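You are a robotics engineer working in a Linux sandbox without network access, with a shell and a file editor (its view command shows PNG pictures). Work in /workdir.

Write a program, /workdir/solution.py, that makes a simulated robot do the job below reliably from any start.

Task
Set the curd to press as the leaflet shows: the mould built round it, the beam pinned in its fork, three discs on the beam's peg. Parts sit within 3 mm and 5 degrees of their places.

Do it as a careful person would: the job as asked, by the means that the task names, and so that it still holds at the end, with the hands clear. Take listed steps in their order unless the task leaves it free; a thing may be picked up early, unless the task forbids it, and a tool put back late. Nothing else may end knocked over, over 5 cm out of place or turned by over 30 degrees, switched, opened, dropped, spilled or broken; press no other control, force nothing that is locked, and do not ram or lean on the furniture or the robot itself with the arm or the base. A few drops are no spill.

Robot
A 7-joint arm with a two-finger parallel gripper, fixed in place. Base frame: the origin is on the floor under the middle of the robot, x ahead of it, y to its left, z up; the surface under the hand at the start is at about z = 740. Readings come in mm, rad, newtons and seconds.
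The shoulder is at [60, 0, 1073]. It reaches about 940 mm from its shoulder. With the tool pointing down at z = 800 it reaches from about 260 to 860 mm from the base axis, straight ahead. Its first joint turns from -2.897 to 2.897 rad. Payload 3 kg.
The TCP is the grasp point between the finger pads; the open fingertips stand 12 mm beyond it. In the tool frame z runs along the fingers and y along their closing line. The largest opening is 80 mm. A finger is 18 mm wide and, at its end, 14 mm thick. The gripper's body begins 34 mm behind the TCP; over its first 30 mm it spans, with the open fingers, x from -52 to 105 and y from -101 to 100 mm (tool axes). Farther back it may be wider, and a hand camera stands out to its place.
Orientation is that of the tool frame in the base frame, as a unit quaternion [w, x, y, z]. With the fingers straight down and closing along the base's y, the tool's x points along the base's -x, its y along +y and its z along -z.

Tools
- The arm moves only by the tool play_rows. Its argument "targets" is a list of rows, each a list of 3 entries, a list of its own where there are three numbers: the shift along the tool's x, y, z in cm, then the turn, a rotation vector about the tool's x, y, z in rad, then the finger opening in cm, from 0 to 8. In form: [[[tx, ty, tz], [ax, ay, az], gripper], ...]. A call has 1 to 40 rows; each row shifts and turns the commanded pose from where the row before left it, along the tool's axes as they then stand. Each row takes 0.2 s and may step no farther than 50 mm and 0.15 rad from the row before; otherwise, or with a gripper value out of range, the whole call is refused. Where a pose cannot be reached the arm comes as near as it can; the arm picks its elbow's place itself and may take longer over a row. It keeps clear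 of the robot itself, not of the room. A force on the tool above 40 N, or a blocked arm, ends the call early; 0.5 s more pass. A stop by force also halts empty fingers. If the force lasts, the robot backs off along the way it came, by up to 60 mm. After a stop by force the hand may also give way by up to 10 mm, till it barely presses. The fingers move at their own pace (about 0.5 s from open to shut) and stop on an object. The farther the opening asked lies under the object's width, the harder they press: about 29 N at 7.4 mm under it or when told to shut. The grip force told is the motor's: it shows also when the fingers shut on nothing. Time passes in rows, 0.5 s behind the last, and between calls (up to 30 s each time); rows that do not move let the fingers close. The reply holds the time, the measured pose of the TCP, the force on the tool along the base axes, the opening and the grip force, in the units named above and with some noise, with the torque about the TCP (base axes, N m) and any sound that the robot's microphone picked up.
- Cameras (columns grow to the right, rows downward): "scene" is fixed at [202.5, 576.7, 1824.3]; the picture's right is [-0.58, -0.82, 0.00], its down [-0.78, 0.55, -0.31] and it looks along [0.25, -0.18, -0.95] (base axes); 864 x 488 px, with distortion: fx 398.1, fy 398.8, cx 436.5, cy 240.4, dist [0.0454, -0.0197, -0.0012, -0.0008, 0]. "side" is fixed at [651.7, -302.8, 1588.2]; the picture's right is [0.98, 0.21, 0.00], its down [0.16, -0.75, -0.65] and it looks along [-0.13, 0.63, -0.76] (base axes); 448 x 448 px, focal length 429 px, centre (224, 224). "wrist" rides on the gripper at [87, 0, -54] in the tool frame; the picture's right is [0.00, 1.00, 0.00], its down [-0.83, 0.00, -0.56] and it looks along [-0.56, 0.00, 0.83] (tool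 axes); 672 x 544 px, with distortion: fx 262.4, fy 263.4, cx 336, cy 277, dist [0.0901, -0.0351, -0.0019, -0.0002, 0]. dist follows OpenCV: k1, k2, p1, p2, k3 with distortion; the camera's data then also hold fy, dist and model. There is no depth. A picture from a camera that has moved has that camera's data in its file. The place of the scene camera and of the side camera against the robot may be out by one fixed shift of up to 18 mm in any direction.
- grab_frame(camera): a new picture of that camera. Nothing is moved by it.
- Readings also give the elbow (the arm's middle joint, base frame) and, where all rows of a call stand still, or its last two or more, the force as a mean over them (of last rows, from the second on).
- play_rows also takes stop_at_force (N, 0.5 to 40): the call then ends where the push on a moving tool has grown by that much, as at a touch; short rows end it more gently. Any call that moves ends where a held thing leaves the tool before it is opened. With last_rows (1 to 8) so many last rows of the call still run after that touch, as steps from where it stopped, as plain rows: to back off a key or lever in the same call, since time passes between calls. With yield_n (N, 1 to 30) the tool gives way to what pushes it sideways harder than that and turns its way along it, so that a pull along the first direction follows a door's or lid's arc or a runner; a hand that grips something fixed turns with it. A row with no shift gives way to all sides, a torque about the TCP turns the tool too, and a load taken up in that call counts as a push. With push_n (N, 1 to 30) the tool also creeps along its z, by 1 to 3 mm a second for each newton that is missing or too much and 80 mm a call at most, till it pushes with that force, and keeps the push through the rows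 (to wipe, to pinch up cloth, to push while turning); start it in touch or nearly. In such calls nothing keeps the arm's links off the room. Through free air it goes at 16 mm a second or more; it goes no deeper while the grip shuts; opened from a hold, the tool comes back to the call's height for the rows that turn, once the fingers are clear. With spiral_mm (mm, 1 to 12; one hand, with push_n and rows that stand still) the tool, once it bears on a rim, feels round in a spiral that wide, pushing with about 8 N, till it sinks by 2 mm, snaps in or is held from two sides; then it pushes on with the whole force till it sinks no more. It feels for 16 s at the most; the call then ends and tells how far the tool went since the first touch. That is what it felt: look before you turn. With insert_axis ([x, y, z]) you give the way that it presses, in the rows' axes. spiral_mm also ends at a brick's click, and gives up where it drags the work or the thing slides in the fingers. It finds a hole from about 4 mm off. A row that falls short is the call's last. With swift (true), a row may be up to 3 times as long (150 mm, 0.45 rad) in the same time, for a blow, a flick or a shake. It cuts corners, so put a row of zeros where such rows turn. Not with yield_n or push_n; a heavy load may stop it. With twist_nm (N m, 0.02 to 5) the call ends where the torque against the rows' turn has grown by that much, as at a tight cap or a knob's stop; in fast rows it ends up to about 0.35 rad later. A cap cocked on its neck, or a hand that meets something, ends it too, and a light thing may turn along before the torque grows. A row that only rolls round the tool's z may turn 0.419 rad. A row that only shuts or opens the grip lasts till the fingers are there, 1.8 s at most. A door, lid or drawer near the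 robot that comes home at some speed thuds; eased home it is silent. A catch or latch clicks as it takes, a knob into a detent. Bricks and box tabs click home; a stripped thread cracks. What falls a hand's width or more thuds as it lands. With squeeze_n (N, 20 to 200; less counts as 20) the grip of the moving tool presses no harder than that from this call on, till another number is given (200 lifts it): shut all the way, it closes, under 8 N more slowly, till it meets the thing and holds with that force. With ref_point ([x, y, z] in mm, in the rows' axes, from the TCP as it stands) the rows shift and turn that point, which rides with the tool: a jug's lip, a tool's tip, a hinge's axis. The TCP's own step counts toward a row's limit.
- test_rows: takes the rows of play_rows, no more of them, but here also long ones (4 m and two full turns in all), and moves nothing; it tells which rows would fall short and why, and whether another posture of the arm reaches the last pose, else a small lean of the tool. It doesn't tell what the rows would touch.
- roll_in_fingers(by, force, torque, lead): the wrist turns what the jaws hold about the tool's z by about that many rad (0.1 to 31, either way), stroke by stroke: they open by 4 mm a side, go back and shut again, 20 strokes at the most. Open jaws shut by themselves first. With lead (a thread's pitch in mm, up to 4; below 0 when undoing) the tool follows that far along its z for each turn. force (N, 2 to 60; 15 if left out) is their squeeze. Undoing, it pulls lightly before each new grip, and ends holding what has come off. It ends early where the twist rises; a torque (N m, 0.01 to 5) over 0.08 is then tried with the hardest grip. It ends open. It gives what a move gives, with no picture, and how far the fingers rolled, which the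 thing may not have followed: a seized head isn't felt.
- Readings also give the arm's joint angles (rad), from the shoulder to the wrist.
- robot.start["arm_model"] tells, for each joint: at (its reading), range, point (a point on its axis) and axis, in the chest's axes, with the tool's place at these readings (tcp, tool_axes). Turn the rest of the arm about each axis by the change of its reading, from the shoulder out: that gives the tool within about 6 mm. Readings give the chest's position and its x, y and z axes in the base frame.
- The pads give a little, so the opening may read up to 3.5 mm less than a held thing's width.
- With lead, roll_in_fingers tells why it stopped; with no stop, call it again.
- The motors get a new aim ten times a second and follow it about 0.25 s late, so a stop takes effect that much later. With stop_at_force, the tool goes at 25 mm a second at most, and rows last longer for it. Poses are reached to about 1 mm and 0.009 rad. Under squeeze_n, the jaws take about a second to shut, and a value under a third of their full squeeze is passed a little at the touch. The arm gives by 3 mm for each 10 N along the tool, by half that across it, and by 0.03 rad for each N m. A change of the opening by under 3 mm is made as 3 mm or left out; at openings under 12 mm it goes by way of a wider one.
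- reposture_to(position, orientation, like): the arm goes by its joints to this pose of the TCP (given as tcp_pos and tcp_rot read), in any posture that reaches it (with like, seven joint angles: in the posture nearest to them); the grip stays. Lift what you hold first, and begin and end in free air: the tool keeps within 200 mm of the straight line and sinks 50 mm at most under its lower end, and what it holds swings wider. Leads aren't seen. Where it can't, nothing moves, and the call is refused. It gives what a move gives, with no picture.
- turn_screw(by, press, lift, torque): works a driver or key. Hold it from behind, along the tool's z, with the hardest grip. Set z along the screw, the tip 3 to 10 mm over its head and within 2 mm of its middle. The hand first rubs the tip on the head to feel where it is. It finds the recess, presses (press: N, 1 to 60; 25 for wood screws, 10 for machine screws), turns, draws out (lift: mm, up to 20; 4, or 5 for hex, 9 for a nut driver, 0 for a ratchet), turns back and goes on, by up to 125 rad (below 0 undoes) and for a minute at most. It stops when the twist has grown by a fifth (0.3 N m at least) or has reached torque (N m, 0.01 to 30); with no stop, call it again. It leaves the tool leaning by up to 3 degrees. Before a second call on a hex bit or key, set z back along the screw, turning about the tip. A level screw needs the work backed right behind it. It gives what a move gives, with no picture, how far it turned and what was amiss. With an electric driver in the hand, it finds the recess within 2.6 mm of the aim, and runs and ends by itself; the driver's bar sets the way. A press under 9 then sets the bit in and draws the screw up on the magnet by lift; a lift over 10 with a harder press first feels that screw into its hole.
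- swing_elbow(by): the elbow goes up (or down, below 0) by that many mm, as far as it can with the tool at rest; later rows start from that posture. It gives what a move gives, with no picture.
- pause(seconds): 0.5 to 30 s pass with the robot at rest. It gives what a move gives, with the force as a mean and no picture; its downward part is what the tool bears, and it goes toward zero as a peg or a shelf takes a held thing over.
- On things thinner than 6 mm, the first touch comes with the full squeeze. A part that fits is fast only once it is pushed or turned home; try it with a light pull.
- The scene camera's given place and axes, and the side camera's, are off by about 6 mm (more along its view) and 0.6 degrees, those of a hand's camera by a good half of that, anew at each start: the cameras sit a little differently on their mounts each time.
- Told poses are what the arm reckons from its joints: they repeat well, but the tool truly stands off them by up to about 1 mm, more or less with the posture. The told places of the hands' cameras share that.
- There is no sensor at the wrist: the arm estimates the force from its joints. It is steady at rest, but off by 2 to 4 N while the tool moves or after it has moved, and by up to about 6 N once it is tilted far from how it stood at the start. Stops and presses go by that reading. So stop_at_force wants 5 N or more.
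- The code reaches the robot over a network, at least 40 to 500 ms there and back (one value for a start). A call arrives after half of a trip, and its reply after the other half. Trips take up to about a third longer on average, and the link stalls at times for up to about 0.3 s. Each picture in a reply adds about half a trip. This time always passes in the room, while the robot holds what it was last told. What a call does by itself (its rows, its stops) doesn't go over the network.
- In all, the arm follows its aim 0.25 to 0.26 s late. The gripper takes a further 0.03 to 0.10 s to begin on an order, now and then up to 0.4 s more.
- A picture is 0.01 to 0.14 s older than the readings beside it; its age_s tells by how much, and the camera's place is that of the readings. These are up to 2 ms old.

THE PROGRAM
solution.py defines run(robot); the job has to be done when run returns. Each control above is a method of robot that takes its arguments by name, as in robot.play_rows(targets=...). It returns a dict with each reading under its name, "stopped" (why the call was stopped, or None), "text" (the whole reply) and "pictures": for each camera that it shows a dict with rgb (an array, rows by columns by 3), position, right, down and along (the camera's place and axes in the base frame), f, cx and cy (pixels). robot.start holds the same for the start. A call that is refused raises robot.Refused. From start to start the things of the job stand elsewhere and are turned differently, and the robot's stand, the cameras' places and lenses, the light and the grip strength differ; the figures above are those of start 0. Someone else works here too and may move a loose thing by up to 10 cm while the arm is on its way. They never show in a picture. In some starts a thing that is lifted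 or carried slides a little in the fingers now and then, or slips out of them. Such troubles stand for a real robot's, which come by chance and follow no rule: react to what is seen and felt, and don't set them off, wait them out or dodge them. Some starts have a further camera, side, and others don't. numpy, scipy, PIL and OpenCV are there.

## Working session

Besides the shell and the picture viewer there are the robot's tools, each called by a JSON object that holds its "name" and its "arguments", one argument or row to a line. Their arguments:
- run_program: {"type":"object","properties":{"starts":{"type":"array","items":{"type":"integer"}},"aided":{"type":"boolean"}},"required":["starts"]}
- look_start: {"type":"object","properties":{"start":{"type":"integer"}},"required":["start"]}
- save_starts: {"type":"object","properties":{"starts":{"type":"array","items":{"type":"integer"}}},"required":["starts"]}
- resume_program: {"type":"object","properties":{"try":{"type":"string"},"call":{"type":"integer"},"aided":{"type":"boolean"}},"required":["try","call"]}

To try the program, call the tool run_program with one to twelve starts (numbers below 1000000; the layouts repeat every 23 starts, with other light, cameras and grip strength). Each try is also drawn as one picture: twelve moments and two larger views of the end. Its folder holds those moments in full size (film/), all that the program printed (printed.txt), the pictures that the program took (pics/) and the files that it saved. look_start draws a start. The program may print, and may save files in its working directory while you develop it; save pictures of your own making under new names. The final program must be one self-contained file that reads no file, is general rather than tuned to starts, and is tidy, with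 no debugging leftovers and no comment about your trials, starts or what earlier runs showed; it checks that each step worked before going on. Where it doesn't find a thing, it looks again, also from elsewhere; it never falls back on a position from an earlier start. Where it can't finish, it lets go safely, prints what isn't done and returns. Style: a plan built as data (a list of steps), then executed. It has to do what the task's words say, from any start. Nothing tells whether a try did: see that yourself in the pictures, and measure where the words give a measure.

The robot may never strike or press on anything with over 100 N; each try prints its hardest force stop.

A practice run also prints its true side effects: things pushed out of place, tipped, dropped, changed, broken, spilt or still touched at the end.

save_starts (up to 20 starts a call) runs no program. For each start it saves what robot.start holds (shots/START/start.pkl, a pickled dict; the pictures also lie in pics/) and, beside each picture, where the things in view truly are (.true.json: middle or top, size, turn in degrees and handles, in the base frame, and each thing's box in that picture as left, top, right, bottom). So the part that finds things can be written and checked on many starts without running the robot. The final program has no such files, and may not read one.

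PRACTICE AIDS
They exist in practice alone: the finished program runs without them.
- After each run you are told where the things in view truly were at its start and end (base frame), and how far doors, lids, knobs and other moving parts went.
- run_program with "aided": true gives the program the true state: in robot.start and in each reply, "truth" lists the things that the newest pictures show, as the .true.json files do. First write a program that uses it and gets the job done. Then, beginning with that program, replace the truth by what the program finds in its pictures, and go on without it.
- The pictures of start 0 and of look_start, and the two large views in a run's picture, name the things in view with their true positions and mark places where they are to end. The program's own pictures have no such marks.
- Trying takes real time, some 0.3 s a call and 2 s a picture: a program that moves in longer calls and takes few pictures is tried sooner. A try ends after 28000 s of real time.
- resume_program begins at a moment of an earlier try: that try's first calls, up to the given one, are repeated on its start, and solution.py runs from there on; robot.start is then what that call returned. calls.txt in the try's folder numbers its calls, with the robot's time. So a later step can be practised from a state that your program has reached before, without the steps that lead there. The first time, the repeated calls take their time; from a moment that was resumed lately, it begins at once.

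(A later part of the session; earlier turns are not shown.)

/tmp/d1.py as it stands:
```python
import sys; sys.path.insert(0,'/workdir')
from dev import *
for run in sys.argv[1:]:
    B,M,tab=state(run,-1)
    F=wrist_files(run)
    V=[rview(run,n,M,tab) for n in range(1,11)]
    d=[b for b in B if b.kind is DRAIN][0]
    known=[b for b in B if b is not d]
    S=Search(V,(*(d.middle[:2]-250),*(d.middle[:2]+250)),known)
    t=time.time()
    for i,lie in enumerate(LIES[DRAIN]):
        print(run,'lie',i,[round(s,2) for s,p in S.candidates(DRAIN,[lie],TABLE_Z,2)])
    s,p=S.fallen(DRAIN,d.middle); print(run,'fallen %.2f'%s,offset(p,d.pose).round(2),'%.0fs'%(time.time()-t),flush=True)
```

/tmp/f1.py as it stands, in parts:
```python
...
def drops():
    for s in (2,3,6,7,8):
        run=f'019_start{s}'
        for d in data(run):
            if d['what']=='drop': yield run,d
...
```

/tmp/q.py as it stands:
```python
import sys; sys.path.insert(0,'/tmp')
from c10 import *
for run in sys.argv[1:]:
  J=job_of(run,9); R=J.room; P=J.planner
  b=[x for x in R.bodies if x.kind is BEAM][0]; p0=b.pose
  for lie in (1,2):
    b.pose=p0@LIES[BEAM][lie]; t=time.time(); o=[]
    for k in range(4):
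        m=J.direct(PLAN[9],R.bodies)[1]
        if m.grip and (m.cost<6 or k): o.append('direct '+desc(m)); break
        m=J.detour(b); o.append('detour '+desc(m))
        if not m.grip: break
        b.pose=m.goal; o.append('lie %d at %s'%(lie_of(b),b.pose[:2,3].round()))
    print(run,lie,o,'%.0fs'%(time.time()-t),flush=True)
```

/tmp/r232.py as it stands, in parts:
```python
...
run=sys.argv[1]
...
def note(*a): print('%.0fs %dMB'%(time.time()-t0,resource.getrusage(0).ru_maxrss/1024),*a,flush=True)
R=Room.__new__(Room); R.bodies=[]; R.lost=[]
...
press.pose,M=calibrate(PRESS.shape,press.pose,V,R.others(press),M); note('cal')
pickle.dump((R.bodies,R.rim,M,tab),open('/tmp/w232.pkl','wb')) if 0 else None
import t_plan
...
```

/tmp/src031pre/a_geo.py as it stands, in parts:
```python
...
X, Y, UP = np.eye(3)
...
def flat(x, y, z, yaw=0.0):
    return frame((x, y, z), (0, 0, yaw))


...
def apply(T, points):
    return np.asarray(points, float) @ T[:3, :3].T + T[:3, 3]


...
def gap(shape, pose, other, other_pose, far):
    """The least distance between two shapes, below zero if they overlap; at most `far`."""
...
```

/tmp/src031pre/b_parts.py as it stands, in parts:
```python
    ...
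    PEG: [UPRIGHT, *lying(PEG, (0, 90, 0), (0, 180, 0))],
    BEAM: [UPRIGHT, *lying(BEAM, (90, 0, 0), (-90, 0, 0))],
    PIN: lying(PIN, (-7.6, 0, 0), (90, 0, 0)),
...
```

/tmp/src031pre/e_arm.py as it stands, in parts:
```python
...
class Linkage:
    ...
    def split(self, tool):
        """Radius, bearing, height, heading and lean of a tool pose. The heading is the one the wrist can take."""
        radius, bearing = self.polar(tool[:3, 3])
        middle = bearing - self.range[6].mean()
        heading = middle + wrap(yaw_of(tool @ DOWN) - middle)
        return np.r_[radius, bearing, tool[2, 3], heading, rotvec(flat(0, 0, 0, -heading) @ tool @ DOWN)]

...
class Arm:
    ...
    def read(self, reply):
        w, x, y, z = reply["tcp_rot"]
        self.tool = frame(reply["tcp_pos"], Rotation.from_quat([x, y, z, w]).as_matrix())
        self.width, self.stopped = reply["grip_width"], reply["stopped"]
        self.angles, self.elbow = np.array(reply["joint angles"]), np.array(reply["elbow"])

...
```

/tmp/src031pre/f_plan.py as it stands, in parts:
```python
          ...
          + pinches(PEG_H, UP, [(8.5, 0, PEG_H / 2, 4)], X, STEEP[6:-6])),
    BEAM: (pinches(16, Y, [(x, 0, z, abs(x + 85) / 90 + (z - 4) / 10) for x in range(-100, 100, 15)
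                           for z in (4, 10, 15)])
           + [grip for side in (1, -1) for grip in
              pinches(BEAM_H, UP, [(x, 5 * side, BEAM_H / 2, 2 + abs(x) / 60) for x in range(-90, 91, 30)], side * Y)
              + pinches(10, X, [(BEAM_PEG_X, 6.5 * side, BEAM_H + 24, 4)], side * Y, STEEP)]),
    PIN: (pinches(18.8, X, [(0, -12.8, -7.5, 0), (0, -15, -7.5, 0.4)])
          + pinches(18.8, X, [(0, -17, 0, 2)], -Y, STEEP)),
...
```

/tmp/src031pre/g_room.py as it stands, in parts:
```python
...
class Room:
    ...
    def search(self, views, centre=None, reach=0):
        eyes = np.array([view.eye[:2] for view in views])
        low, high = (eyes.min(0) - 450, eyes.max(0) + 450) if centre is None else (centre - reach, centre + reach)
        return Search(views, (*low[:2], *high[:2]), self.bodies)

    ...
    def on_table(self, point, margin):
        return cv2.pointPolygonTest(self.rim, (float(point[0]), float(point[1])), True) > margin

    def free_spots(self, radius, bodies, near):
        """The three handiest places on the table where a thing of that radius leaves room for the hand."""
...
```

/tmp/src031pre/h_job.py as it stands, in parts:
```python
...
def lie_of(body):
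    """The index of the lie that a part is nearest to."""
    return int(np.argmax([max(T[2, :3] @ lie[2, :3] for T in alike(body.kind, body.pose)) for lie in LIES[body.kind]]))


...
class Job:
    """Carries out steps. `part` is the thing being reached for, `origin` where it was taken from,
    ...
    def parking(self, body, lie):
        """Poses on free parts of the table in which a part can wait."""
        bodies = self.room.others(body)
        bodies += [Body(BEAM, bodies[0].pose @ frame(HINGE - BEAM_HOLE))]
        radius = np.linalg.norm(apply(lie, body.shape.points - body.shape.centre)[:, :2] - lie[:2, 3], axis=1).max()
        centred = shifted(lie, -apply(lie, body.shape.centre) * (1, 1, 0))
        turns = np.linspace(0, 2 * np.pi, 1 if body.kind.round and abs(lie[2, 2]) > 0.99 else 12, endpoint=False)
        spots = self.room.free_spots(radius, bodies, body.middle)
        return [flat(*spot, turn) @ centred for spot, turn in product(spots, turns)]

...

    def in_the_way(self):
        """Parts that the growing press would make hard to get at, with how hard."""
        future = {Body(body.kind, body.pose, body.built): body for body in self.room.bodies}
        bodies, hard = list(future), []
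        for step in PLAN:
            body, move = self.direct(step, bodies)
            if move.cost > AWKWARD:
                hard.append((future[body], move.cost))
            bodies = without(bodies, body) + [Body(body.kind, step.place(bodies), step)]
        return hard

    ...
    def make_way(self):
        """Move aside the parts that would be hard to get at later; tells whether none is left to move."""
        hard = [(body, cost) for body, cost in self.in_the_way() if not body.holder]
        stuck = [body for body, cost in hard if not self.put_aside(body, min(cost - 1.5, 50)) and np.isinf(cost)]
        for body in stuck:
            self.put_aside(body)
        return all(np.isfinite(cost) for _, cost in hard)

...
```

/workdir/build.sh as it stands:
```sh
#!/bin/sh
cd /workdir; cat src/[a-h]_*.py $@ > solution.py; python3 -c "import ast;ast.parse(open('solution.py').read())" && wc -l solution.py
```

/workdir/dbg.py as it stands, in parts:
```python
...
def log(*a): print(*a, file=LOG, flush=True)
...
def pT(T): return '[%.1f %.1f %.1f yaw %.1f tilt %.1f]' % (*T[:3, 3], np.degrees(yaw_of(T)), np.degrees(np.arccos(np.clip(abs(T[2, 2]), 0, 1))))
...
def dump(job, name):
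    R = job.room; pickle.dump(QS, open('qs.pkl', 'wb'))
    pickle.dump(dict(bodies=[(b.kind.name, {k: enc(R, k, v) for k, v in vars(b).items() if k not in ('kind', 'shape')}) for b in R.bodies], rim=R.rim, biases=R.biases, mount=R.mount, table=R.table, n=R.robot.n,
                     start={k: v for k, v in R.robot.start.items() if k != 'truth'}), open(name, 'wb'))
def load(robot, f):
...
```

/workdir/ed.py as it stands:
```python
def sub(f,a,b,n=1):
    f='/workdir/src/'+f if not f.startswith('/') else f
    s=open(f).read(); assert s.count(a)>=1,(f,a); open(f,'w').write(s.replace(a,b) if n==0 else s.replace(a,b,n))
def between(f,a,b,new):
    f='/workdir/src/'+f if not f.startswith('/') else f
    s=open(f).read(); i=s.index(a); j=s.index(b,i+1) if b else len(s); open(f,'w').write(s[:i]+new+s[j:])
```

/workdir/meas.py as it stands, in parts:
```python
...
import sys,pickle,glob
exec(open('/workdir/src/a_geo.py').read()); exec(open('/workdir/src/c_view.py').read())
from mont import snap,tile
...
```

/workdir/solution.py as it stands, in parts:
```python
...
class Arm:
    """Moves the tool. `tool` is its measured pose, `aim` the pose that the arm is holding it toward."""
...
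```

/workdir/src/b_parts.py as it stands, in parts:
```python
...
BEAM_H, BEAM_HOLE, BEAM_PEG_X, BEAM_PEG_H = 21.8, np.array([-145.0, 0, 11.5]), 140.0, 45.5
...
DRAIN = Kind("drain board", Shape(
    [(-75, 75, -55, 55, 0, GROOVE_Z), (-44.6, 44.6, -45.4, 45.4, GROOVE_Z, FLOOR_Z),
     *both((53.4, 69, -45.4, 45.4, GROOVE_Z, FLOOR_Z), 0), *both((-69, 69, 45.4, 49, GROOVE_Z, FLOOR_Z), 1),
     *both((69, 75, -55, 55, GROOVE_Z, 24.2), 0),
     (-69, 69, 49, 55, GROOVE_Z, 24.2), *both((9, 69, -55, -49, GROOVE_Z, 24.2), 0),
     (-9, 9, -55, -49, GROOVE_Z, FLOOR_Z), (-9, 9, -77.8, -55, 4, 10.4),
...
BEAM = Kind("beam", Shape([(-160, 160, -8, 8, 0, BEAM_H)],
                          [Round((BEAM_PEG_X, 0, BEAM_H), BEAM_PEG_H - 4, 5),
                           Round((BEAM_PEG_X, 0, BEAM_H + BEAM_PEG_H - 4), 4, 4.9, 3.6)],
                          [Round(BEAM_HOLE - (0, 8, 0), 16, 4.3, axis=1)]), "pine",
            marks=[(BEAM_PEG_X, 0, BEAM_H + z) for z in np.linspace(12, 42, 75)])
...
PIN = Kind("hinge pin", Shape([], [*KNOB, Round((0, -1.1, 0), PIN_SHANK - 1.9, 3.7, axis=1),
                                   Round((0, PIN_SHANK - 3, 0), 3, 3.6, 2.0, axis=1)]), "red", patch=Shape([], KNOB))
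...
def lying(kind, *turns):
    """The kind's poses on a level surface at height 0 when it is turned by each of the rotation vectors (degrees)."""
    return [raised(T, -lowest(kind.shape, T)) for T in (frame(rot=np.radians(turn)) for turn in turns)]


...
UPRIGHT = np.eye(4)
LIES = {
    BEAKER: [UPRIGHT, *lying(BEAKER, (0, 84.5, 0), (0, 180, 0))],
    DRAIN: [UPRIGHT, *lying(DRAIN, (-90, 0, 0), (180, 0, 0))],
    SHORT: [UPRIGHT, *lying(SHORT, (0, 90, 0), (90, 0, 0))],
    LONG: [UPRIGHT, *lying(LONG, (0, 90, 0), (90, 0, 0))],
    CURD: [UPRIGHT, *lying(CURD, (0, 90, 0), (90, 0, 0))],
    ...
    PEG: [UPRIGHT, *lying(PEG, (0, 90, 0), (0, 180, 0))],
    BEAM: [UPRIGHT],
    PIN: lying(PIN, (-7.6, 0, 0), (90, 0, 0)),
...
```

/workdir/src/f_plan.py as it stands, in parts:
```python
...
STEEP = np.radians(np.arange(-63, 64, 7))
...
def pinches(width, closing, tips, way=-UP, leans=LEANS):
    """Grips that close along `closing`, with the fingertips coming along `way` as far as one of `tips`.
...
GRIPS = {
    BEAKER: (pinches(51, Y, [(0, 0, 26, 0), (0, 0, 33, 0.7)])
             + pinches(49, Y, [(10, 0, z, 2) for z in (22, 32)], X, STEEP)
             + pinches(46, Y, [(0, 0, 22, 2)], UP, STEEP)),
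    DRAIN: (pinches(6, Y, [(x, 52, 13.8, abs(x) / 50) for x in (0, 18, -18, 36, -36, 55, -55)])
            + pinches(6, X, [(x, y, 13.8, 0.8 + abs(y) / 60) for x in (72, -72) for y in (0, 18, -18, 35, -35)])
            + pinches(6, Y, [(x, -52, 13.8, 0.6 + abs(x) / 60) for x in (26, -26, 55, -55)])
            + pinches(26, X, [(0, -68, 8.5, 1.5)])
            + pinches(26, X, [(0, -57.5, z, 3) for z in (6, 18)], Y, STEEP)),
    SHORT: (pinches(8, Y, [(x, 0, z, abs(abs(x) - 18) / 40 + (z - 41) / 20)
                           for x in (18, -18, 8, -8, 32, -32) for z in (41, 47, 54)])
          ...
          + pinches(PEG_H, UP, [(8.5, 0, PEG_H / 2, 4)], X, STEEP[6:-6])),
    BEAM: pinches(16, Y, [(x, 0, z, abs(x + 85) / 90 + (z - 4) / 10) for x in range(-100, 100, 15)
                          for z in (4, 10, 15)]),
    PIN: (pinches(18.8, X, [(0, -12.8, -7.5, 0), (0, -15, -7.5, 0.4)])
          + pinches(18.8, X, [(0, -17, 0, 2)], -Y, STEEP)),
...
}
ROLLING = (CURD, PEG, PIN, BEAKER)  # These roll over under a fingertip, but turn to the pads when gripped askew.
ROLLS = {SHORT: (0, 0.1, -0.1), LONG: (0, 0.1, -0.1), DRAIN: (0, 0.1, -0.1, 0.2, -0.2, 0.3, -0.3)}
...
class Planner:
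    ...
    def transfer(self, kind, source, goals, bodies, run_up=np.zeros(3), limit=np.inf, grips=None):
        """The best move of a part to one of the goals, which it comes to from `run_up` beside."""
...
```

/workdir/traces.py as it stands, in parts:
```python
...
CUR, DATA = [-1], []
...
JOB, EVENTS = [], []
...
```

View /workdir/runs/031_start232/film.png

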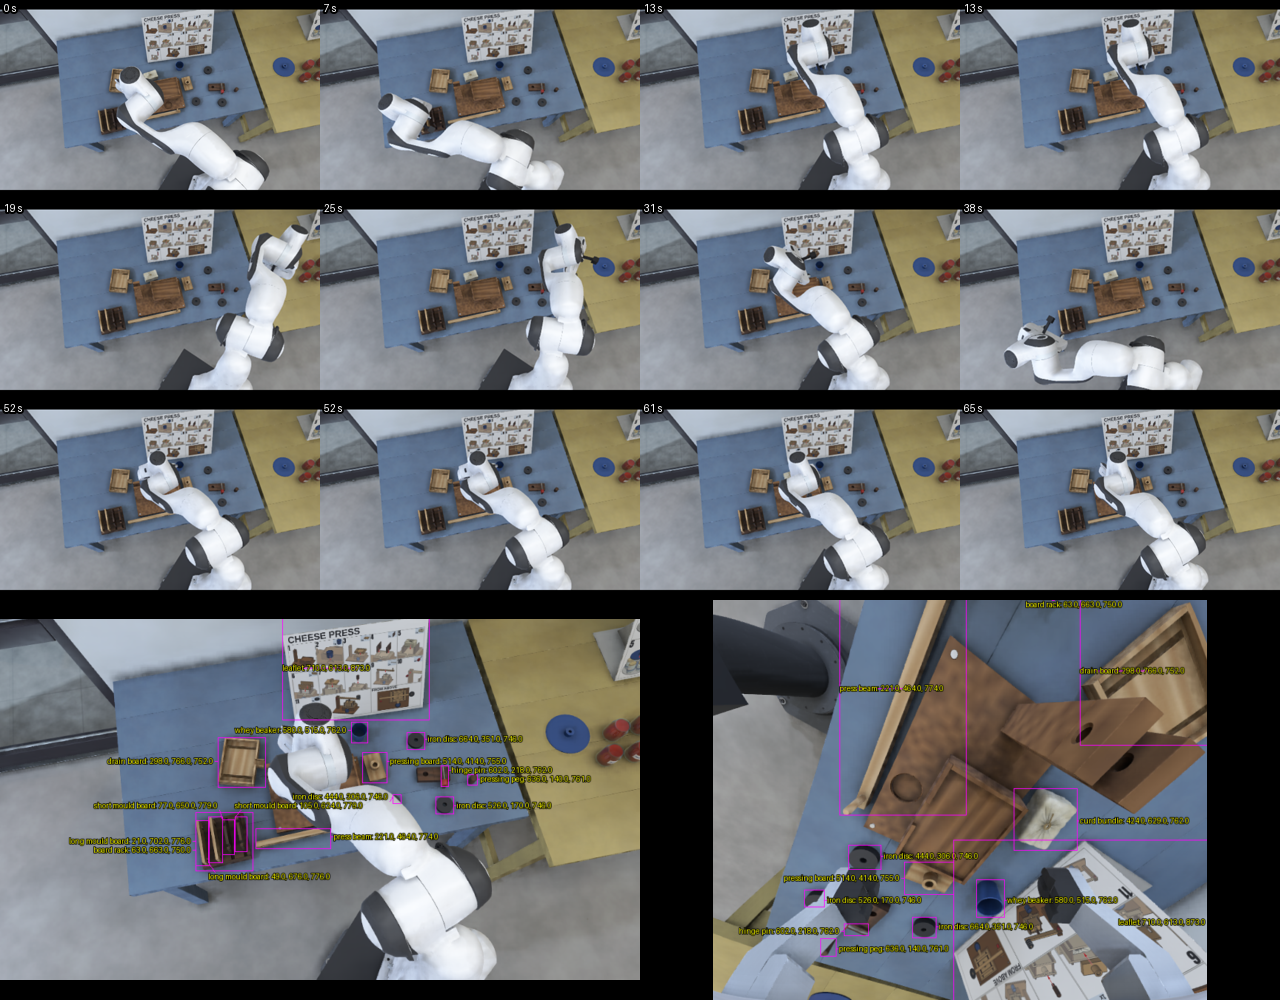

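```bash
cd /workdir; python3 - <<'E'
s=open('/tmp/r232.py').read()
i=s.index("pickle.dump((R.bodies")
s=s[:i]+'''
A=pickle.load(open('/workdir/shots/%s/start.pkl'%run.split('start')[1],'rb'))
class Rb:
    start=A; Refused=KeyError
    def play_rows(**k): note('FIRST CALL'); raise SystemExit
J=Job(Rb); J.room.bodies=R.bodies; J.room.rim=R.rim
for cls,n in ((Job,'in_the_way'),(Job,'detour'),(Job,'fetch'),(Job,'slide'),(Job,'take'),(Planner,'clasp'),(Planner,'slide'),(Planner,'route')):
    def wrapf(f,n):
        def g(*a,**k):
            note('>',n,[x.kind.name for x in a if isinstance(x,Body)]); r=f(*a,**k); note('<',n,getattr(r,'cost','')); return r
        return g
    setattr(cls,n,wrapf(getattr(cls,n),n))
import cProfile,pstats
try: J.make_way()
except SystemExit: pass
'''
open('/tmp/r232.py','w').write(s)
E
timeout 550 ./py /tmp/r232.py 031_start232
```

```text
6s 618MB press 0.9208402274019787
9s 618MB leaflet 2
10s 618MB cal
11s 618MB search (580, 634, 2)
17s 629MB beam 1
21s 629MB drain board 1
29s 629MB board rack 1
32s 629MB pin rest 1
34s 629MB pressing board 1
36s 629MB curd 1
37s 629MB beaker 1
39s 629MB disc 3
40s 629MB pressing peg 1
40s 629MB rim
42s 629MB cal
42s 629MB > in_the_way []
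77s 629MB < in_the_way 
77s 629MB > detour ['drain board']
79s 629MB < detour 3.643964806509709
79s 629MB > detour ['curd']
79s 629MB < detour 50
79s 629MB > detour ['curd']
80s 629MB < detour inf
80s 629MB > fetch ['curd']
80s 629MB > clasp ['curd']
90s 629MB < clasp 5.369899474165316
90s 629MB > route []
90s 629MB < route 
90s 629MB FIRST CALL
```

```bash
free -m; nproc; cat /sys/fs/cgroup/memory.max /sys/fs/cgroup/memory.peak /sys/fs/cgroup/memory.events 2>&1 | head -12; dmesg 2>/dev/null | tail -5; cd /workdir; for s in 230 231 232 233 234 241; do echo $s $(stat -c '%y' runs/031_start$s/solution.py runs/031_start$s/pics/004_wrist.png runs/031_start$s/pics/038_wrist.png runs/031_start$s/printed.txt runs/031_start$s/film.png 2>/dev/null| cut -c12-19); done; df -h /workdir /tmp | cat; du -sh runs
```

```text
               total        used        free      shared  buff/cache   available
Mem:            3984         343        3521          13         360        3641
Swap:              0           0           0
2
cat: /sys/fs/cgroup/memory.max: No such file or directory
cat: /sys/fs/cgroup/memory.peak: No such file or directory
cat: /sys/fs/cgroup/memory.events: No such file or directory
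230 14:42:14 00:00:00 15:16:57 00:00:00
231 14:42:12 00:00:00 15:08:39 00:00:00
232 14:42:28 00:00:00 00:00:00 14:42:28 00:00:00
233 14:42:28 00:00:00 00:00:00 15:16:00 00:00:00
234 14:42:02 00:00:00 00:00:00 15:05:06 00:00:00
241 14:42:14 00:00:00 15:11:59 00:00:00
Filesystem      Size  Used Avail Use% Mounted on
/dev/vda        252G   12G   70G  14% /
/dev/vda        252G   12G   70G  14% /
9.8G	runs
```

```bash
cd /workdir; grep -v -E "play_rows$|grab_frame$" runs/031_start237/calls.txt | head; sed -i "s|'%.0fs'%(time.time()-t),flush=True)|'%.0fs'%(time.time()-t),__import__('resource').getrusage(0).ru_maxrss//1024,flush=True)|" /tmp/d1.py; ./py /tmp/d1.py 030_start92; ls runs/031_start237/film
```

```text
9 13.9 s swing_elbow
12 18.3 s swing_elbow
45 117.9 s swing_elbow
136 315.0 s swing_elbow
147 329.4 s swing_elbow
150 335.4 s swing_elbow
199 424.2 s swing_elbow
210 439.2 s swing_elbow
213 446.7 s swing_elbow
226 473.6 s swing_elbow
030_start92 lie 0 [np.float64(0.75), np.float64(0.12)]
030_start92 lie 1 [np.float64(0.3), np.float64(0.03)]
030_start92 lie 2 [np.float64(0.91), np.float64(0.23)]
030_start92 fallen 0.91 [ 0.04 -0.3   0.06  0.    0.    0.  ] 66s 273
00_0s.png
01_26s.png
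02_107s.png
03_139s.png
04_207s.png
05_262s.png
06_354s.png
07_439s.png
08_548s.png
09_678s.png
10_890s.png
11_1062s.png
```

View /workdir/runs/031_start237/film.png

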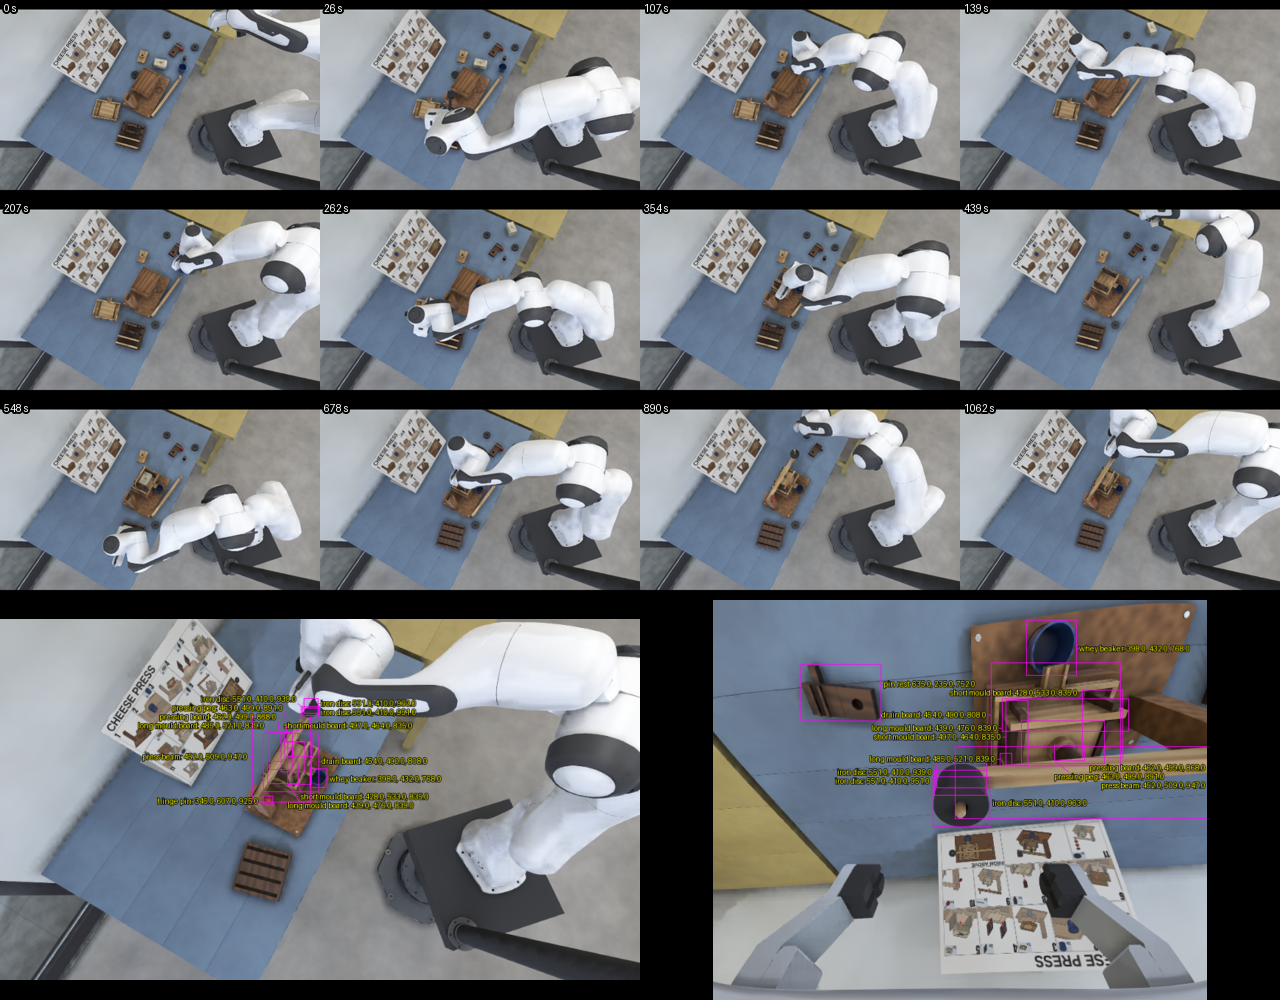

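```bash
cd /workdir; mkdir -p /tmp/src032a && cp src/* /tmp/src032a/; cat > /tmp/e.py <<'E'
from ed import *
sub('b_parts.py','BEAM: [UPRIGHT],','BEAM: [UPRIGHT, *lying(BEAM, (90, 0, 0), (-90, 0, 0))],')
between('f_plan.py','    BEAM: pinches(16, Y,','    PIN: (pinches(18.8','''    BEAM: (pinches(16, Y, [(x, 0, z, abs(x + 85) / 90 + (z - 4) / 10) for x in range(-100, 100, 15)
                           for z in (4, 10, 15)])
           + [grip for side in (1, -1) for grip in
              pinches(BEAM_H, UP, [(x, 5 * side, BEAM_H / 2, 2 + abs(x) / 60) for x in range(-90, 91, 30)], side * Y)
              + pinches(10, X, [(BEAM_PEG_X, 6.5 * side, BEAM_H + 24, 4)], side * Y, STEEP)]),
''')
between('h_job.py','''        spots = self.room.free_spots(radius, bodies, body.middle)''','''    def in_the_way''','''        spots = self.room.free_spots(min(radius, 100), bodies, body.middle)
        poses = [flat(*spot, turn) @ centred for spot, turn in product(spots, turns)]
        return [T for T in poses if all(gap(body.shape, T, *other, 8) > 7 for other in bodies)
                and all(self.room.on_table(corner, 0) for corner in apply(T, body.shape.bounds))]

    def detour(self, body, limit=np.inf):
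        """The best move of a part to a handy place on the table: turned toward upright, or ready for that turn."""
        kind, others, lie = body.kind, self.room.others(body), lie_of(body)
        for earlier in LIES[kind][:max(lie, 1)]:
            move = self.planner.transfer(kind, body.pose, self.parking(body, earlier), others, limit=limit)
            if move.grip or lie == 0:
                return move
        turned = [T for earlier in LIES[kind][:lie] for T in self.parking(body, earlier)]
        ready = (T for T in self.parking(body, LIES[kind][lie]) if self.planner.transfer(kind, T, turned, others).grip)
        return self.planner.transfer(kind, body.pose, list(islice(ready, 3)), others, limit=limit)

''')
E
PYTHONPATH=. python3 /tmp/e.py; grep -n "def desc" -A4 t_plan.py; (timeout 560 ./py /tmp/q.py 030_start92 030_start95 030_start102 > /tmp/q1.txt 2>&1 & timeout 560 ./py /tmp/q.py 030_start97 030_start108 030_start112 > /tmp/q2.txt 2>&1; wait); cat /tmp/q1.txt /tmp/q2.txt
```

```text
12:def desc(m): return 'inf' if m.grip is None else '%.1f(l%d r%d %s)'%(m.cost,round(deg(np.arcsin(m.pick[2,0]))),round(deg(np.linalg.norm(offset(m.pick,m.source@m.grip.pose)[3:]))),m.grip.pose[:3,3].round().astype(int))
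13-if __name__=='__main__':
14-  for s in map(int,sys.argv[1:]):
15-    J=job_for(s); R=J.room; out=[]; t0=time.time()
16-    for b,c in J.in_the_way():
030_start92 1 ['detour 4.0(l-16 r0 [90  9 11])', 'lie 1 at [207. 807.]', 'detour 7.3(l-21 r0 [140   8  46])', 'lie 0 at [233. 867.]', 'direct 3.1(l-8 r0 [95  0 17])'] 7s
030_start92 2 ['detour inf'] 5s
030_start95 1 ['detour 2.2(l8 r0 [ 0  8 11])', 'lie 1 at [ 631. -182.]', 'direct 5.5(l21 r0 [140   8  46])'] 8s
030_start95 2 ['detour 2.2(l0 r0 [ 0 -7 11])', 'lie 2 at [ 689. -148.]', 'detour 6.5(l-21 r0 [140  -8  46])', 'lie 0 at [ 750. -255.]', 'direct 0.6(l-16 r0 [-55   0  18])'] 11s
030_start102 1 ['detour 9.8(l-28 r0 [140   9  46])', 'lie 0 at [885. 394.]', 'direct 5.8(l-25 r0 [80  0 30])'] 2s
030_start102 2 ['detour inf'] 3s
030_start97 1 ['detour 7.7(l-21 r0 [140   8  46])', 'lie 0 at [190. 895.]', 'direct 4.6(l-16 r0 [80  0 29])'] 2s
030_start97 2 ['detour inf'] 4s
030_start108 1 ['detour 6.9(l-14 r0 [140   7  46])', 'lie 1 at [317. 892.]', 'detour 8.3(l49 r0 [140   9  46])', 'lie 0 at [423. 830.]', 'direct 8.4(l-27 r0 [140   7  46])'] 8s
030_start108 2 ['detour inf'] 7s
030_start112 1 ['detour 7.9(l-21 r0 [140   8  46])', 'lie 0 at [854. 249.]', 'direct 2.1(l16 r0 [35  0 18])'] 2s
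030_start112 2 ['detour 3.7(l-16 r0 [ 0 -9 11])', 'lie 2 at [838. 278.]', 'direct 8.2(l49 r0 [140  -9  46])'] 7s
```

```bash
cd /workdir; cat > /tmp/e.py <<'E'
from ed import *
between('f_plan.py','    BEAM: (pinches(16, Y,','    PIN: (pinches(18.8','''    BEAM: pinches(16, Y, [(x, 0, z, abs(x + 85) / 90 + (z - 4) / 10) for x in range(-100, 100, 15)
                          for z in (4, 10, 15)]),
''')
sub('f_plan.py','''            + pinches(26, X, [(0, -68, 8.5, 1.5)])
            + pinches(26, X, [(0, -57.5, z, 3) for z in (6, 18)], Y, STEEP)),
''','''            + pinches(26, X, [(0, -68, 8.5, 1.5)])),
''')
sub('f_plan.py','''ROLLING = (''','''# Grips that are good enough to set a fallen part up again, but not to build it in.
RIGHTING = {
    DRAIN: pinches(26, X, [(0, -57.5, z, 3) for z in (6, 18)], Y, STEEP),
    BEAM: [grip for side in (1, -1) for grip in
           pinches(BEAM_H, UP, [(x, 5 * side, BEAM_H / 2, 2 + abs(x) / 60) for x in range(-90, 91, 30)], side * Y)
           + pinches(10, X, [(BEAM_PEG_X, 6.5 * side, BEAM_H + 24, 6)], side * Y, STEEP)],
}
ROLLING = (''')
between('h_job.py','''        spots = self.room.free_spots(min(radius, 100)''','''    def in_the_way''','''        radii = (radius, 90, 40) if body.kind is BEAM and lie_of(body) else (radius,)
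        spots = [spot for needed in radii for spot in self.room.free_spots(needed, bodies, body.middle)]
        poses = [flat(*spot, turn) @ centred for spot, turn in product(spots, turns)]
        return [T for T in poses if all(gap(body.shape, T, *other, 8) > 6 for other in bodies)]

    def detour(self, body, limit=np.inf):
        """The best move of a part to a handy place on the table: turned toward upright, or ready for that turn."""
        kind, lie, turned = body.kind, lie_of(body), []
        transfer = partial(self.planner.transfer, kind, bodies=self.room.others(body),
                           grips=GRIPS[kind] + RIGHTING.get(kind, []) * bool(lie))
        for earlier in LIES[kind][:max(lie, 1)]:
            turned += self.parking(body, earlier)
            move = transfer(body.pose, turned, limit=limit)
            if move.grip or lie == 0:
                return move
        ready = (T for T in self.parking(body, LIES[kind][lie]) if transfer(T, turned).grip)
        return transfer(body.pose, list(islice(ready, 4)), limit=limit)

''')
sub('a_geo.py','import reduce','import partial, reduce')
E
PYTHONPATH=. python3 /tmp/e.py; (timeout 560 ./py /tmp/q.py 030_start92 030_start95 030_start102 030_start99 > /tmp/q1.txt 2>&1 & timeout 560 ./py /tmp/q.py 030_start97 030_start108 030_start112 030_start93 > /tmp/q2.txt 2>&1; wait); cat /tmp/q1.txt /tmp/q2.txt
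```

```text
030_start92 1 ['detour 4.0(l-16 r0 [90  9 11])', 'lie 1 at [207. 822.]', 'detour 8.3(l-21 r0 [140   8  46])', 'lie 0 at [713.  27.]', 'direct 0.1(l0 r0 [-85   0  16])'] 9s
030_start92 2 ['detour inf'] 8s
030_start95 1 ['detour 2.2(l8 r0 [ 0  8 11])', 'lie 1 at [ 631. -167.]', 'detour 9.9(l-21 r0 [140   8  46])', 'lie 0 at [ 705. -285.]', 'direct 0.3(l-16 r0 [-85   0  18])'] 12s
030_start95 2 ['detour 2.3(l8 r0 [ 0 -8 11])', 'lie 2 at [ 689. -167.]', 'detour 8.1(l-21 r0 [140  -8  46])', 'lie 0 at [ 705. -285.]', 'direct 0.3(l-16 r0 [-85   0  18])'] 13s
030_start102 1 ['detour 7.9(l-21 r0 [140   8  46])', 'lie 0 at [555. 334.]', 'direct 0.1(l0 r0 [-85   0  16])'] 1s
030_start102 2 ['detour 3.2(l8 r0 [-60  -8  11])', 'lie 2 at [164. 648.]', 'detour 8.3(l-21 r0 [140  -8  46])', 'lie 0 at [180. 619.]', 'direct 0.2(l0 r0 [-70   0  16])'] 9s
030_start99 1 ['detour 8.5(l-21 r0 [140   8  46])', 'lie 0 at [495. 234.]', 'direct 0.1(l0 r0 [-85   0  16])'] 1s
030_start99 2 ['detour 7.9(l7 r0 [140  -7  46])', 'lie 2 at [466. 251.]', 'detour 8.1(l-21 r0 [140  -8  46])', 'lie 0 at [495. 234.]', 'direct 0.1(l0 r0 [-85   0  16])'] 12s
030_start97 1 ['detour 8.5(l-21 r0 [140   8  46])', 'lie 0 at [760.  55.]', 'direct 0.3(l-16 r0 [-85   0  18])'] 1s
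030_start97 2 ['detour 9.6(l0 r0 [140  -6  46])', 'lie 2 at [ 68. 834.]', 'detour 7.9(l-21 r0 [140  -8  46])', 'lie 0 at [ 70. 730.]', 'direct 0.6(l-16 r0 [-70   0  18])'] 9s
030_start108 1 ['detour 2.6(l0 r0 [-30   7  11])', 'lie 1 at [543. 167.]', 'detour 9.3(l49 r0 [140   9  46])', 'lie 0 at [543. 200.]', 'direct 0.1(l0 r0 [-85   0  16])'] 18s
030_start108 2 ['detour inf'] 11s
030_start112 1 ['detour 9.8(l-21 r0 [140   8  46])', 'lie 0 at [779. 189.]', 'direct 0.7(l-16 r0 [-55   0  18])'] 1s
030_start112 2 ['detour 9.4(l-7 r0 [140  -7  46])', 'lie 2 at [255. 896.]', 'detour 8.0(l-21 r0 [140  -8  46])', 'lie 0 at [ -1. 759.]', 'direct 0.9(l-16 r0 [-40   0  18])'] 8s
030_start93 1 ['detour 8.4(l-21 r0 [140   8  46])', 'lie 0 at [ 25. 492.]', 'direct 0.1(l0 r0 [-85   0  16])'] 1s
030_start93 2 ['detour 4.6(l25 r0 [-30 -10  11])', 'lie 2 at [370. 748.]', 'detour 7.6(l-21 r0 [140  -8  46])', 'lie 0 at [ 70. 567.]', 'direct 0.1(l0 r0 [-85   0  16])'] 9s
```

```bash
cd /workdir; sed -n '/^def load/,$p' dbg.py; cat traces.py; cat lg.sh
```

```text
def load(robot, f):
    d = pickle.load(open(f, 'rb'))
    job = Job(Proxy(robot, d['start'], d['n'])); R = job.room
    for n, v in d['bodies']:
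        b = Body(KINDS[n], v['pose']); vars(b).update(v); R.bodies.append(b)
        if isinstance(b.built, tuple): b.built = PLAN[b.built[1]]
    for b in R.bodies: b.holder = None if b.holder is None else R.bodies[b.holder]
    R.biases = d.get('biases', []); R.mount, R.table, R.rim = d['mount'], d['table'], d['rim']; R.arm.read(robot.start); R.arm.aim = R.arm.tool; R.arm.opening = min(80, R.arm.width)
    return job
def inB(R, T): return inv(R.bodies[0].pose) @ T
def mv(m): return 'none' if not m.grip else 'cost %.1f grip %s lean %.0f open %.1f' % (m.cost, m.grip.pose[:3, 3], np.degrees(np.arcsin(m.pick[2, 0])), m.opening)
_d = Job.direct
def d_(self, step, bodies):
    r = _d(self, step, bodies)
    if bodies is self.room.bodies: log(' direct', mv(r[1]))
    return r
Job.direct = d_
trace(Job, 'detour', lambda j, r, b, *a: '%s %s %s' % (b.kind.name, mv(r), r.grip and pT(r.goal)))
trace(Job, 'in_the_way', lambda j, r: [(b.kind.name, round(c, 1)) for b, c in r])
trace(Job, 'measure', lambda j, r, b, v: '%s ev %.2f' % (pT(b.pose), evidence(b.kind, b.pose, v[-1:], j.room.others(b))))
trace(Planner, 'clasp', lambda s, r, *a: mv(r)); trace(Job, 'take'); trace(Job, 'set_down'); trace(Job, 'let_go'); trace(Job, 'slide'); trace(Job, 'put_down')
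trace(Room, 'find', lambda R, r, *a: '%s %s' % (r, pT(R.bodies[-1].pose)))
trace(Search, 'fallen', lambda s, r, k, p: '%.2f %s' % (r[0], r[1] is not None and pT(r[1])))
trace(Planner, 'slide', lambda s, r, *a: r[0] is not None and '%s top %s %s' % (pT(r[0]), r[1], r[2]))
_ch = Job.check_hand
def ch(self, view, *a):
    R = self.room; before = R.in_hand; had = self.glance[0]
    view.pic = R.robot.pics
    note('hand', self, R.held, skew=R.skew, glance=had and getattr(had, 'pic', R.robot.pics - 1)); r = _ch(self, view, *a)
    d = offset(R.in_hand, before)
    log(' check_hand %s %.2f still %.2f change %s skew@tool %s' % (r, hold_score(R.held.kind, R.held.pose, view), self.glance[1], p6(d), p6(offset(R.skew @ self.arm.tool, self.arm.tool))))
    if np.linalg.norm(d * (1, 1, 1, 60, 60, 60)) > 3: EVENTS.append('%d:slid %.0f/%.0f' % (CUR[0], np.linalg.norm(d[:3]), np.degrees(np.linalg.norm(d[3:]))))
    return r
Job.check_hand = ch
_feel = Arm.feel
def feel(self, target, near, **k):
    r = _feel(self, target, near, **k); R = JOB[0].room
    if R.held: T = inB(R, R.skew @ self.tool @ R.in_hand); log('  feel', r, 'part', pT(T))
    return r
Arm.feel = feel
def t_init(self, text):
    Exception.__init__(self, text); log(' TROUBLE', text); EVENTS.append('%d:%s' % (CUR[0], text[:40]))
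Trouble.__init__ = t_init
trace(Job, 'recover'); trace(Arm, 'reposture'); trace(Room, 'follow_lever', lambda R, r, v: R.lever() and pT(inB(R, R.lever()[0].pose)))
_rp = Arm.reposture
def rp(self, T): EVENTS.append('%d:reposture' % CUR[0]); return _rp(self, T)
Arm.reposture = rp
CUR, DATA = [-1], []
def note(what, job, body, **more):
    R = job.room; T = R.robot.truth
    DATA.append(dict(what=what, step=CUR[0], pic=R.robot.pics, body=R.bodies.index(body), bodies=[(b.kind.name, b.pose, bool(b.built)) for b in R.bodies], mount=R.mount, table=R.table, in_hand=R.in_hand, width=job.arm.width, truth=T, **more))
    pickle.dump(DATA, open('data.pkl', 'wb'))
_in = Job.inspect
def ins(self, step, body):
    note('inspect', self, body, goal=body.goal); was = [b for b in self.room.bodies if b.built] + [body]; r = _in(self, step, body)
    for b in was:
        if not b.built: EVENTS.append('%d:unbuilt %s' % (CUR[0], b.kind.name))
    return r
Job.inspect = ins
_j = Job.judge
def judge(self, body, views):
    r = _j(self, body, views)
    if r[1] is not body.pose: log('  judge', body.kind.name, bool(body.built), r[0], 'ev %.2f' % evidence(body.kind, r[1], views, self.room.others(body)), 'miss', p6(offset(r[1], body.goal)), 'views', len(views))
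    return r
Job.judge = judge
trace(Job, 'inspect', lambda j, r, st, b: 'built %s' % bool(b.built))
JOB, EVENTS = [], []
def run(robot):
    i, reason = -1, None
    try:
        if CFG['resume']: job = load(robot, CFG['resume'][0]); first = CFG['resume'][1]; JOB.append(job)
        else:
            job = Job(Proxy(robot, robot.start)); JOB.append(job); reason = job.insist(job.room.survey); first = -1
            log('SURVEY', [(b.kind.name[:5]) for b in job.room.bodies], 'lost', [l[0].name for l in job.room.lost])
        if CFG.get('recover'): job.recover()
        if first < 0: dump(job, 'state-1.pkl'); job.insist(job.make_way)
        for i, step in enumerate(PLAN):
            if i < first or (CFG['steps'] and i >= CFG['steps']): continue
            CUR[0] = i; dump(job, 'state%d.pkl' % i); log('STEP', i, step.text, 'after call', job.room.robot.n)
            reason = job.insist(job.advance, PLAN[:i + 1])
            if reason: break
        dump(job, 'state14.pkl')
        print('STOPPED %d %s' % (i, reason) if reason else 'DONE', EVENTS[:12]); log('STOPPED' if reason else 'DONE', reason, EVENTS)
    except Exception:
        log(traceback.format_exc()); print('FAILED step', i, EVENTS[:6], traceback.format_exc()[-160:]); log('FAILED', i, EVENTS)
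#!/bin/sh
# lg.sh run fromstep tostep [raw]
f=/workdir/runs/$1/log.txt
sed -n "/^STEP $2 /,/^STEP $3 /p" $f | if [ -z "$4" ]; then grep -v '^   #' | grep -v '>measure\|>set_down\|>let_go\|>inspect\|clamp' | awk '/feel False/{n++; if(n<=3||n%10==0)print; next}{n=0;print}'; else sed "s/{'stop_at_force': \([0-9]*\)[.0]*}/S\1/; s/stopped in row/stop/"; fi | cut -c1-${W:-150}
```

```bash
cd /workdir; python3 - <<'E'
import glob,re
for f in sorted(glob.glob('runs/0[23]*/log.txt')):
    L=open(f).read().splitlines()
    for i,l in enumerate(L):
        if 'TROUBLE' in l and ('slipped' in l or 'left the' in l or 'leaves' in l):
            j=max(k for k in range(i) if '>take' in L[k]) if any('>take' in x for x in L[:i]) else 0
            calls=[x for x in L[j:i] if re.match(r'   #\d+ t',x)]
            g=[k for k,x in enumerate(calls) if 'squeeze' in x]
            if not g: continue
            c=calls[g[-1]:]
            P=[re.search(r'-> \[([^\]]*)\]',x).group(1).split() for x in c]
            p0=list(map(float,P[0])); p1=list(map(float,P[-1]))
            print(f[5:-8],L[j][7:25].ljust(16),'calls after grip',len(c)-1,'dz %.0f'%(p1[2]-p0[2]),'dxy %.0f'%(((p1[0]-p0[0])**2+(p1[1]-p0[1])**2)**.5),'|',L[-1][:30])
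E
```

```text
021_start10 pressing board   calls after grip 4 dz 114 dxy 0 | DONE None ['-1:the pressing bo
021_start10 pressing peg     calls after grip 2 dz 94 dxy 0 | DONE None ['-1:the pressing bo
021_start10 disc             calls after grip 2 dz 95 dxy 1 | DONE None ['-1:the pressing bo
021_start5 pressing board   calls after grip 2 dz 94 dxy 1 | STOPPED there is no way to gri
023_start12 curd             calls after grip 4 dz 159 dxy 20 | DONE None ['4:it slipped out o
023_start12 pressing board   calls after grip 1 dz 20 dxy 0 | DONE None ['4:it slipped out o
023_start12 pressing peg     calls after grip 2 dz 95 dxy 0 | DONE None ['4:it slipped out o
023_start5 beaker           calls after grip 5 dz 25 dxy 237 | STOPPED the beaker is not wher
024_start41 hinge pin        calls after grip 1 dz 20 dxy 0 | FAILED 13 ['0:the beaker is no
024_start44 disc             calls after grip 2 dz 77 dxy 0 | DONE None ['0:the beaker is no
024_start5 disc             calls after grip 2 dz 84 dxy 0 | FAILED 13 ['5:the long board d
026_start50 short board      calls after grip 3 dz 224 dxy 216 | STOPPED the short board is not
026_start56 pressing board   calls after grip 1 dz 20 dxy 1 | STOPPED there is no way to gri
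026_start62 disc             calls after grip 2 dz 125 dxy 1 | DONE None ['1:slid 3/2', '8:sl
027_start56 pressing board   calls after grip 2 dz 94 dxy 1 | DONE None ['-1:it slipped out 
027_start56 curd             calls after grip 2 dz 82 dxy 1 | DONE None ['-1:it slipped out 
027_start61 beam             calls after grip 3 dz 234 dxy 0 | DONE None ['8:the pressing peg
027_start70 short board      calls after grip 4 dz 218 dxy 185 | STOPPED the arm does not reach
027_start70 short board      calls after grip 3 dz 222 dxy 7 | STOPPED the arm does not reach
027_start72 disc             calls after grip 3 dz 96 dxy 78 | FAILED 13 ['-1:it slipped out 
027_start74 beaker           calls after grip 2 dz 96 dxy 1 | DONE None ['0:it slipped out o
030_start113 drain board      calls after grip 3 dz 235 dxy 115 | STOPPED there is no way to gri
```

```bash
cd /workdir; cat > prank.py <<'E'


# dev only: deliberate drops. DROPS: start -> {step: rows after the grip}
DROPS = {}
START = int(os.getcwd().split('start')[-1]) if 'start' in os.getcwd() else -1
_play, ROWS = Arm.play, [0]
def play(self, poses, **options):
    todo = DROPS.get(START, {})
    if not (JOB and JOB[0].room.held and self.held_width and CUR[0] in todo and not options): ROWS[0] = 0; return _play(self, poses, **options)
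    left = todo[CUR[0]] - ROWS[0]; ROWS[0] += len(poses)
    if left >= len(poses): return _play(self, poses, **options)
    del todo[CUR[0]]
    if left > 0: _play(self, poses[:left])
    held = self.held_width; log(' DROP', JOB[0].room.held.kind.name, pT(self.tool)); EVENTS.append('%d:DROP' % CUR[0])
    self.held_width, self.opening = 0.0, min(80, held + 14)
    _play(self, (poses[left:] + poses[-1:] * 3)[:3]); self.opening = 0.0; self.held_width = held
    return _play(self, [self.aim] * 4)
Arm.play = play
E
cat > /tmp/drops.py <<'E'
DROPS.update({242:{1:10,9:10},243:{1:14,9:16},244:{1:20,9:9},245:{2:10,9:20},246:{1:8,9:12},247:{5:16,9:8},248:{9:24,11:12},249:{9:14,10:10},250:{9:18,12:20},251:{7:20,9:11},252:{4:20,9:15}})
E
: > /tmp/cfg.py; ./build.sh dbg.py traces.py prank.py /tmp/drops.py; awk 'length>120' src/*.py; python3 -c "
exec(open('solution.py').read()); print('ok')"
```

```text
2351 solution.py
ok
```

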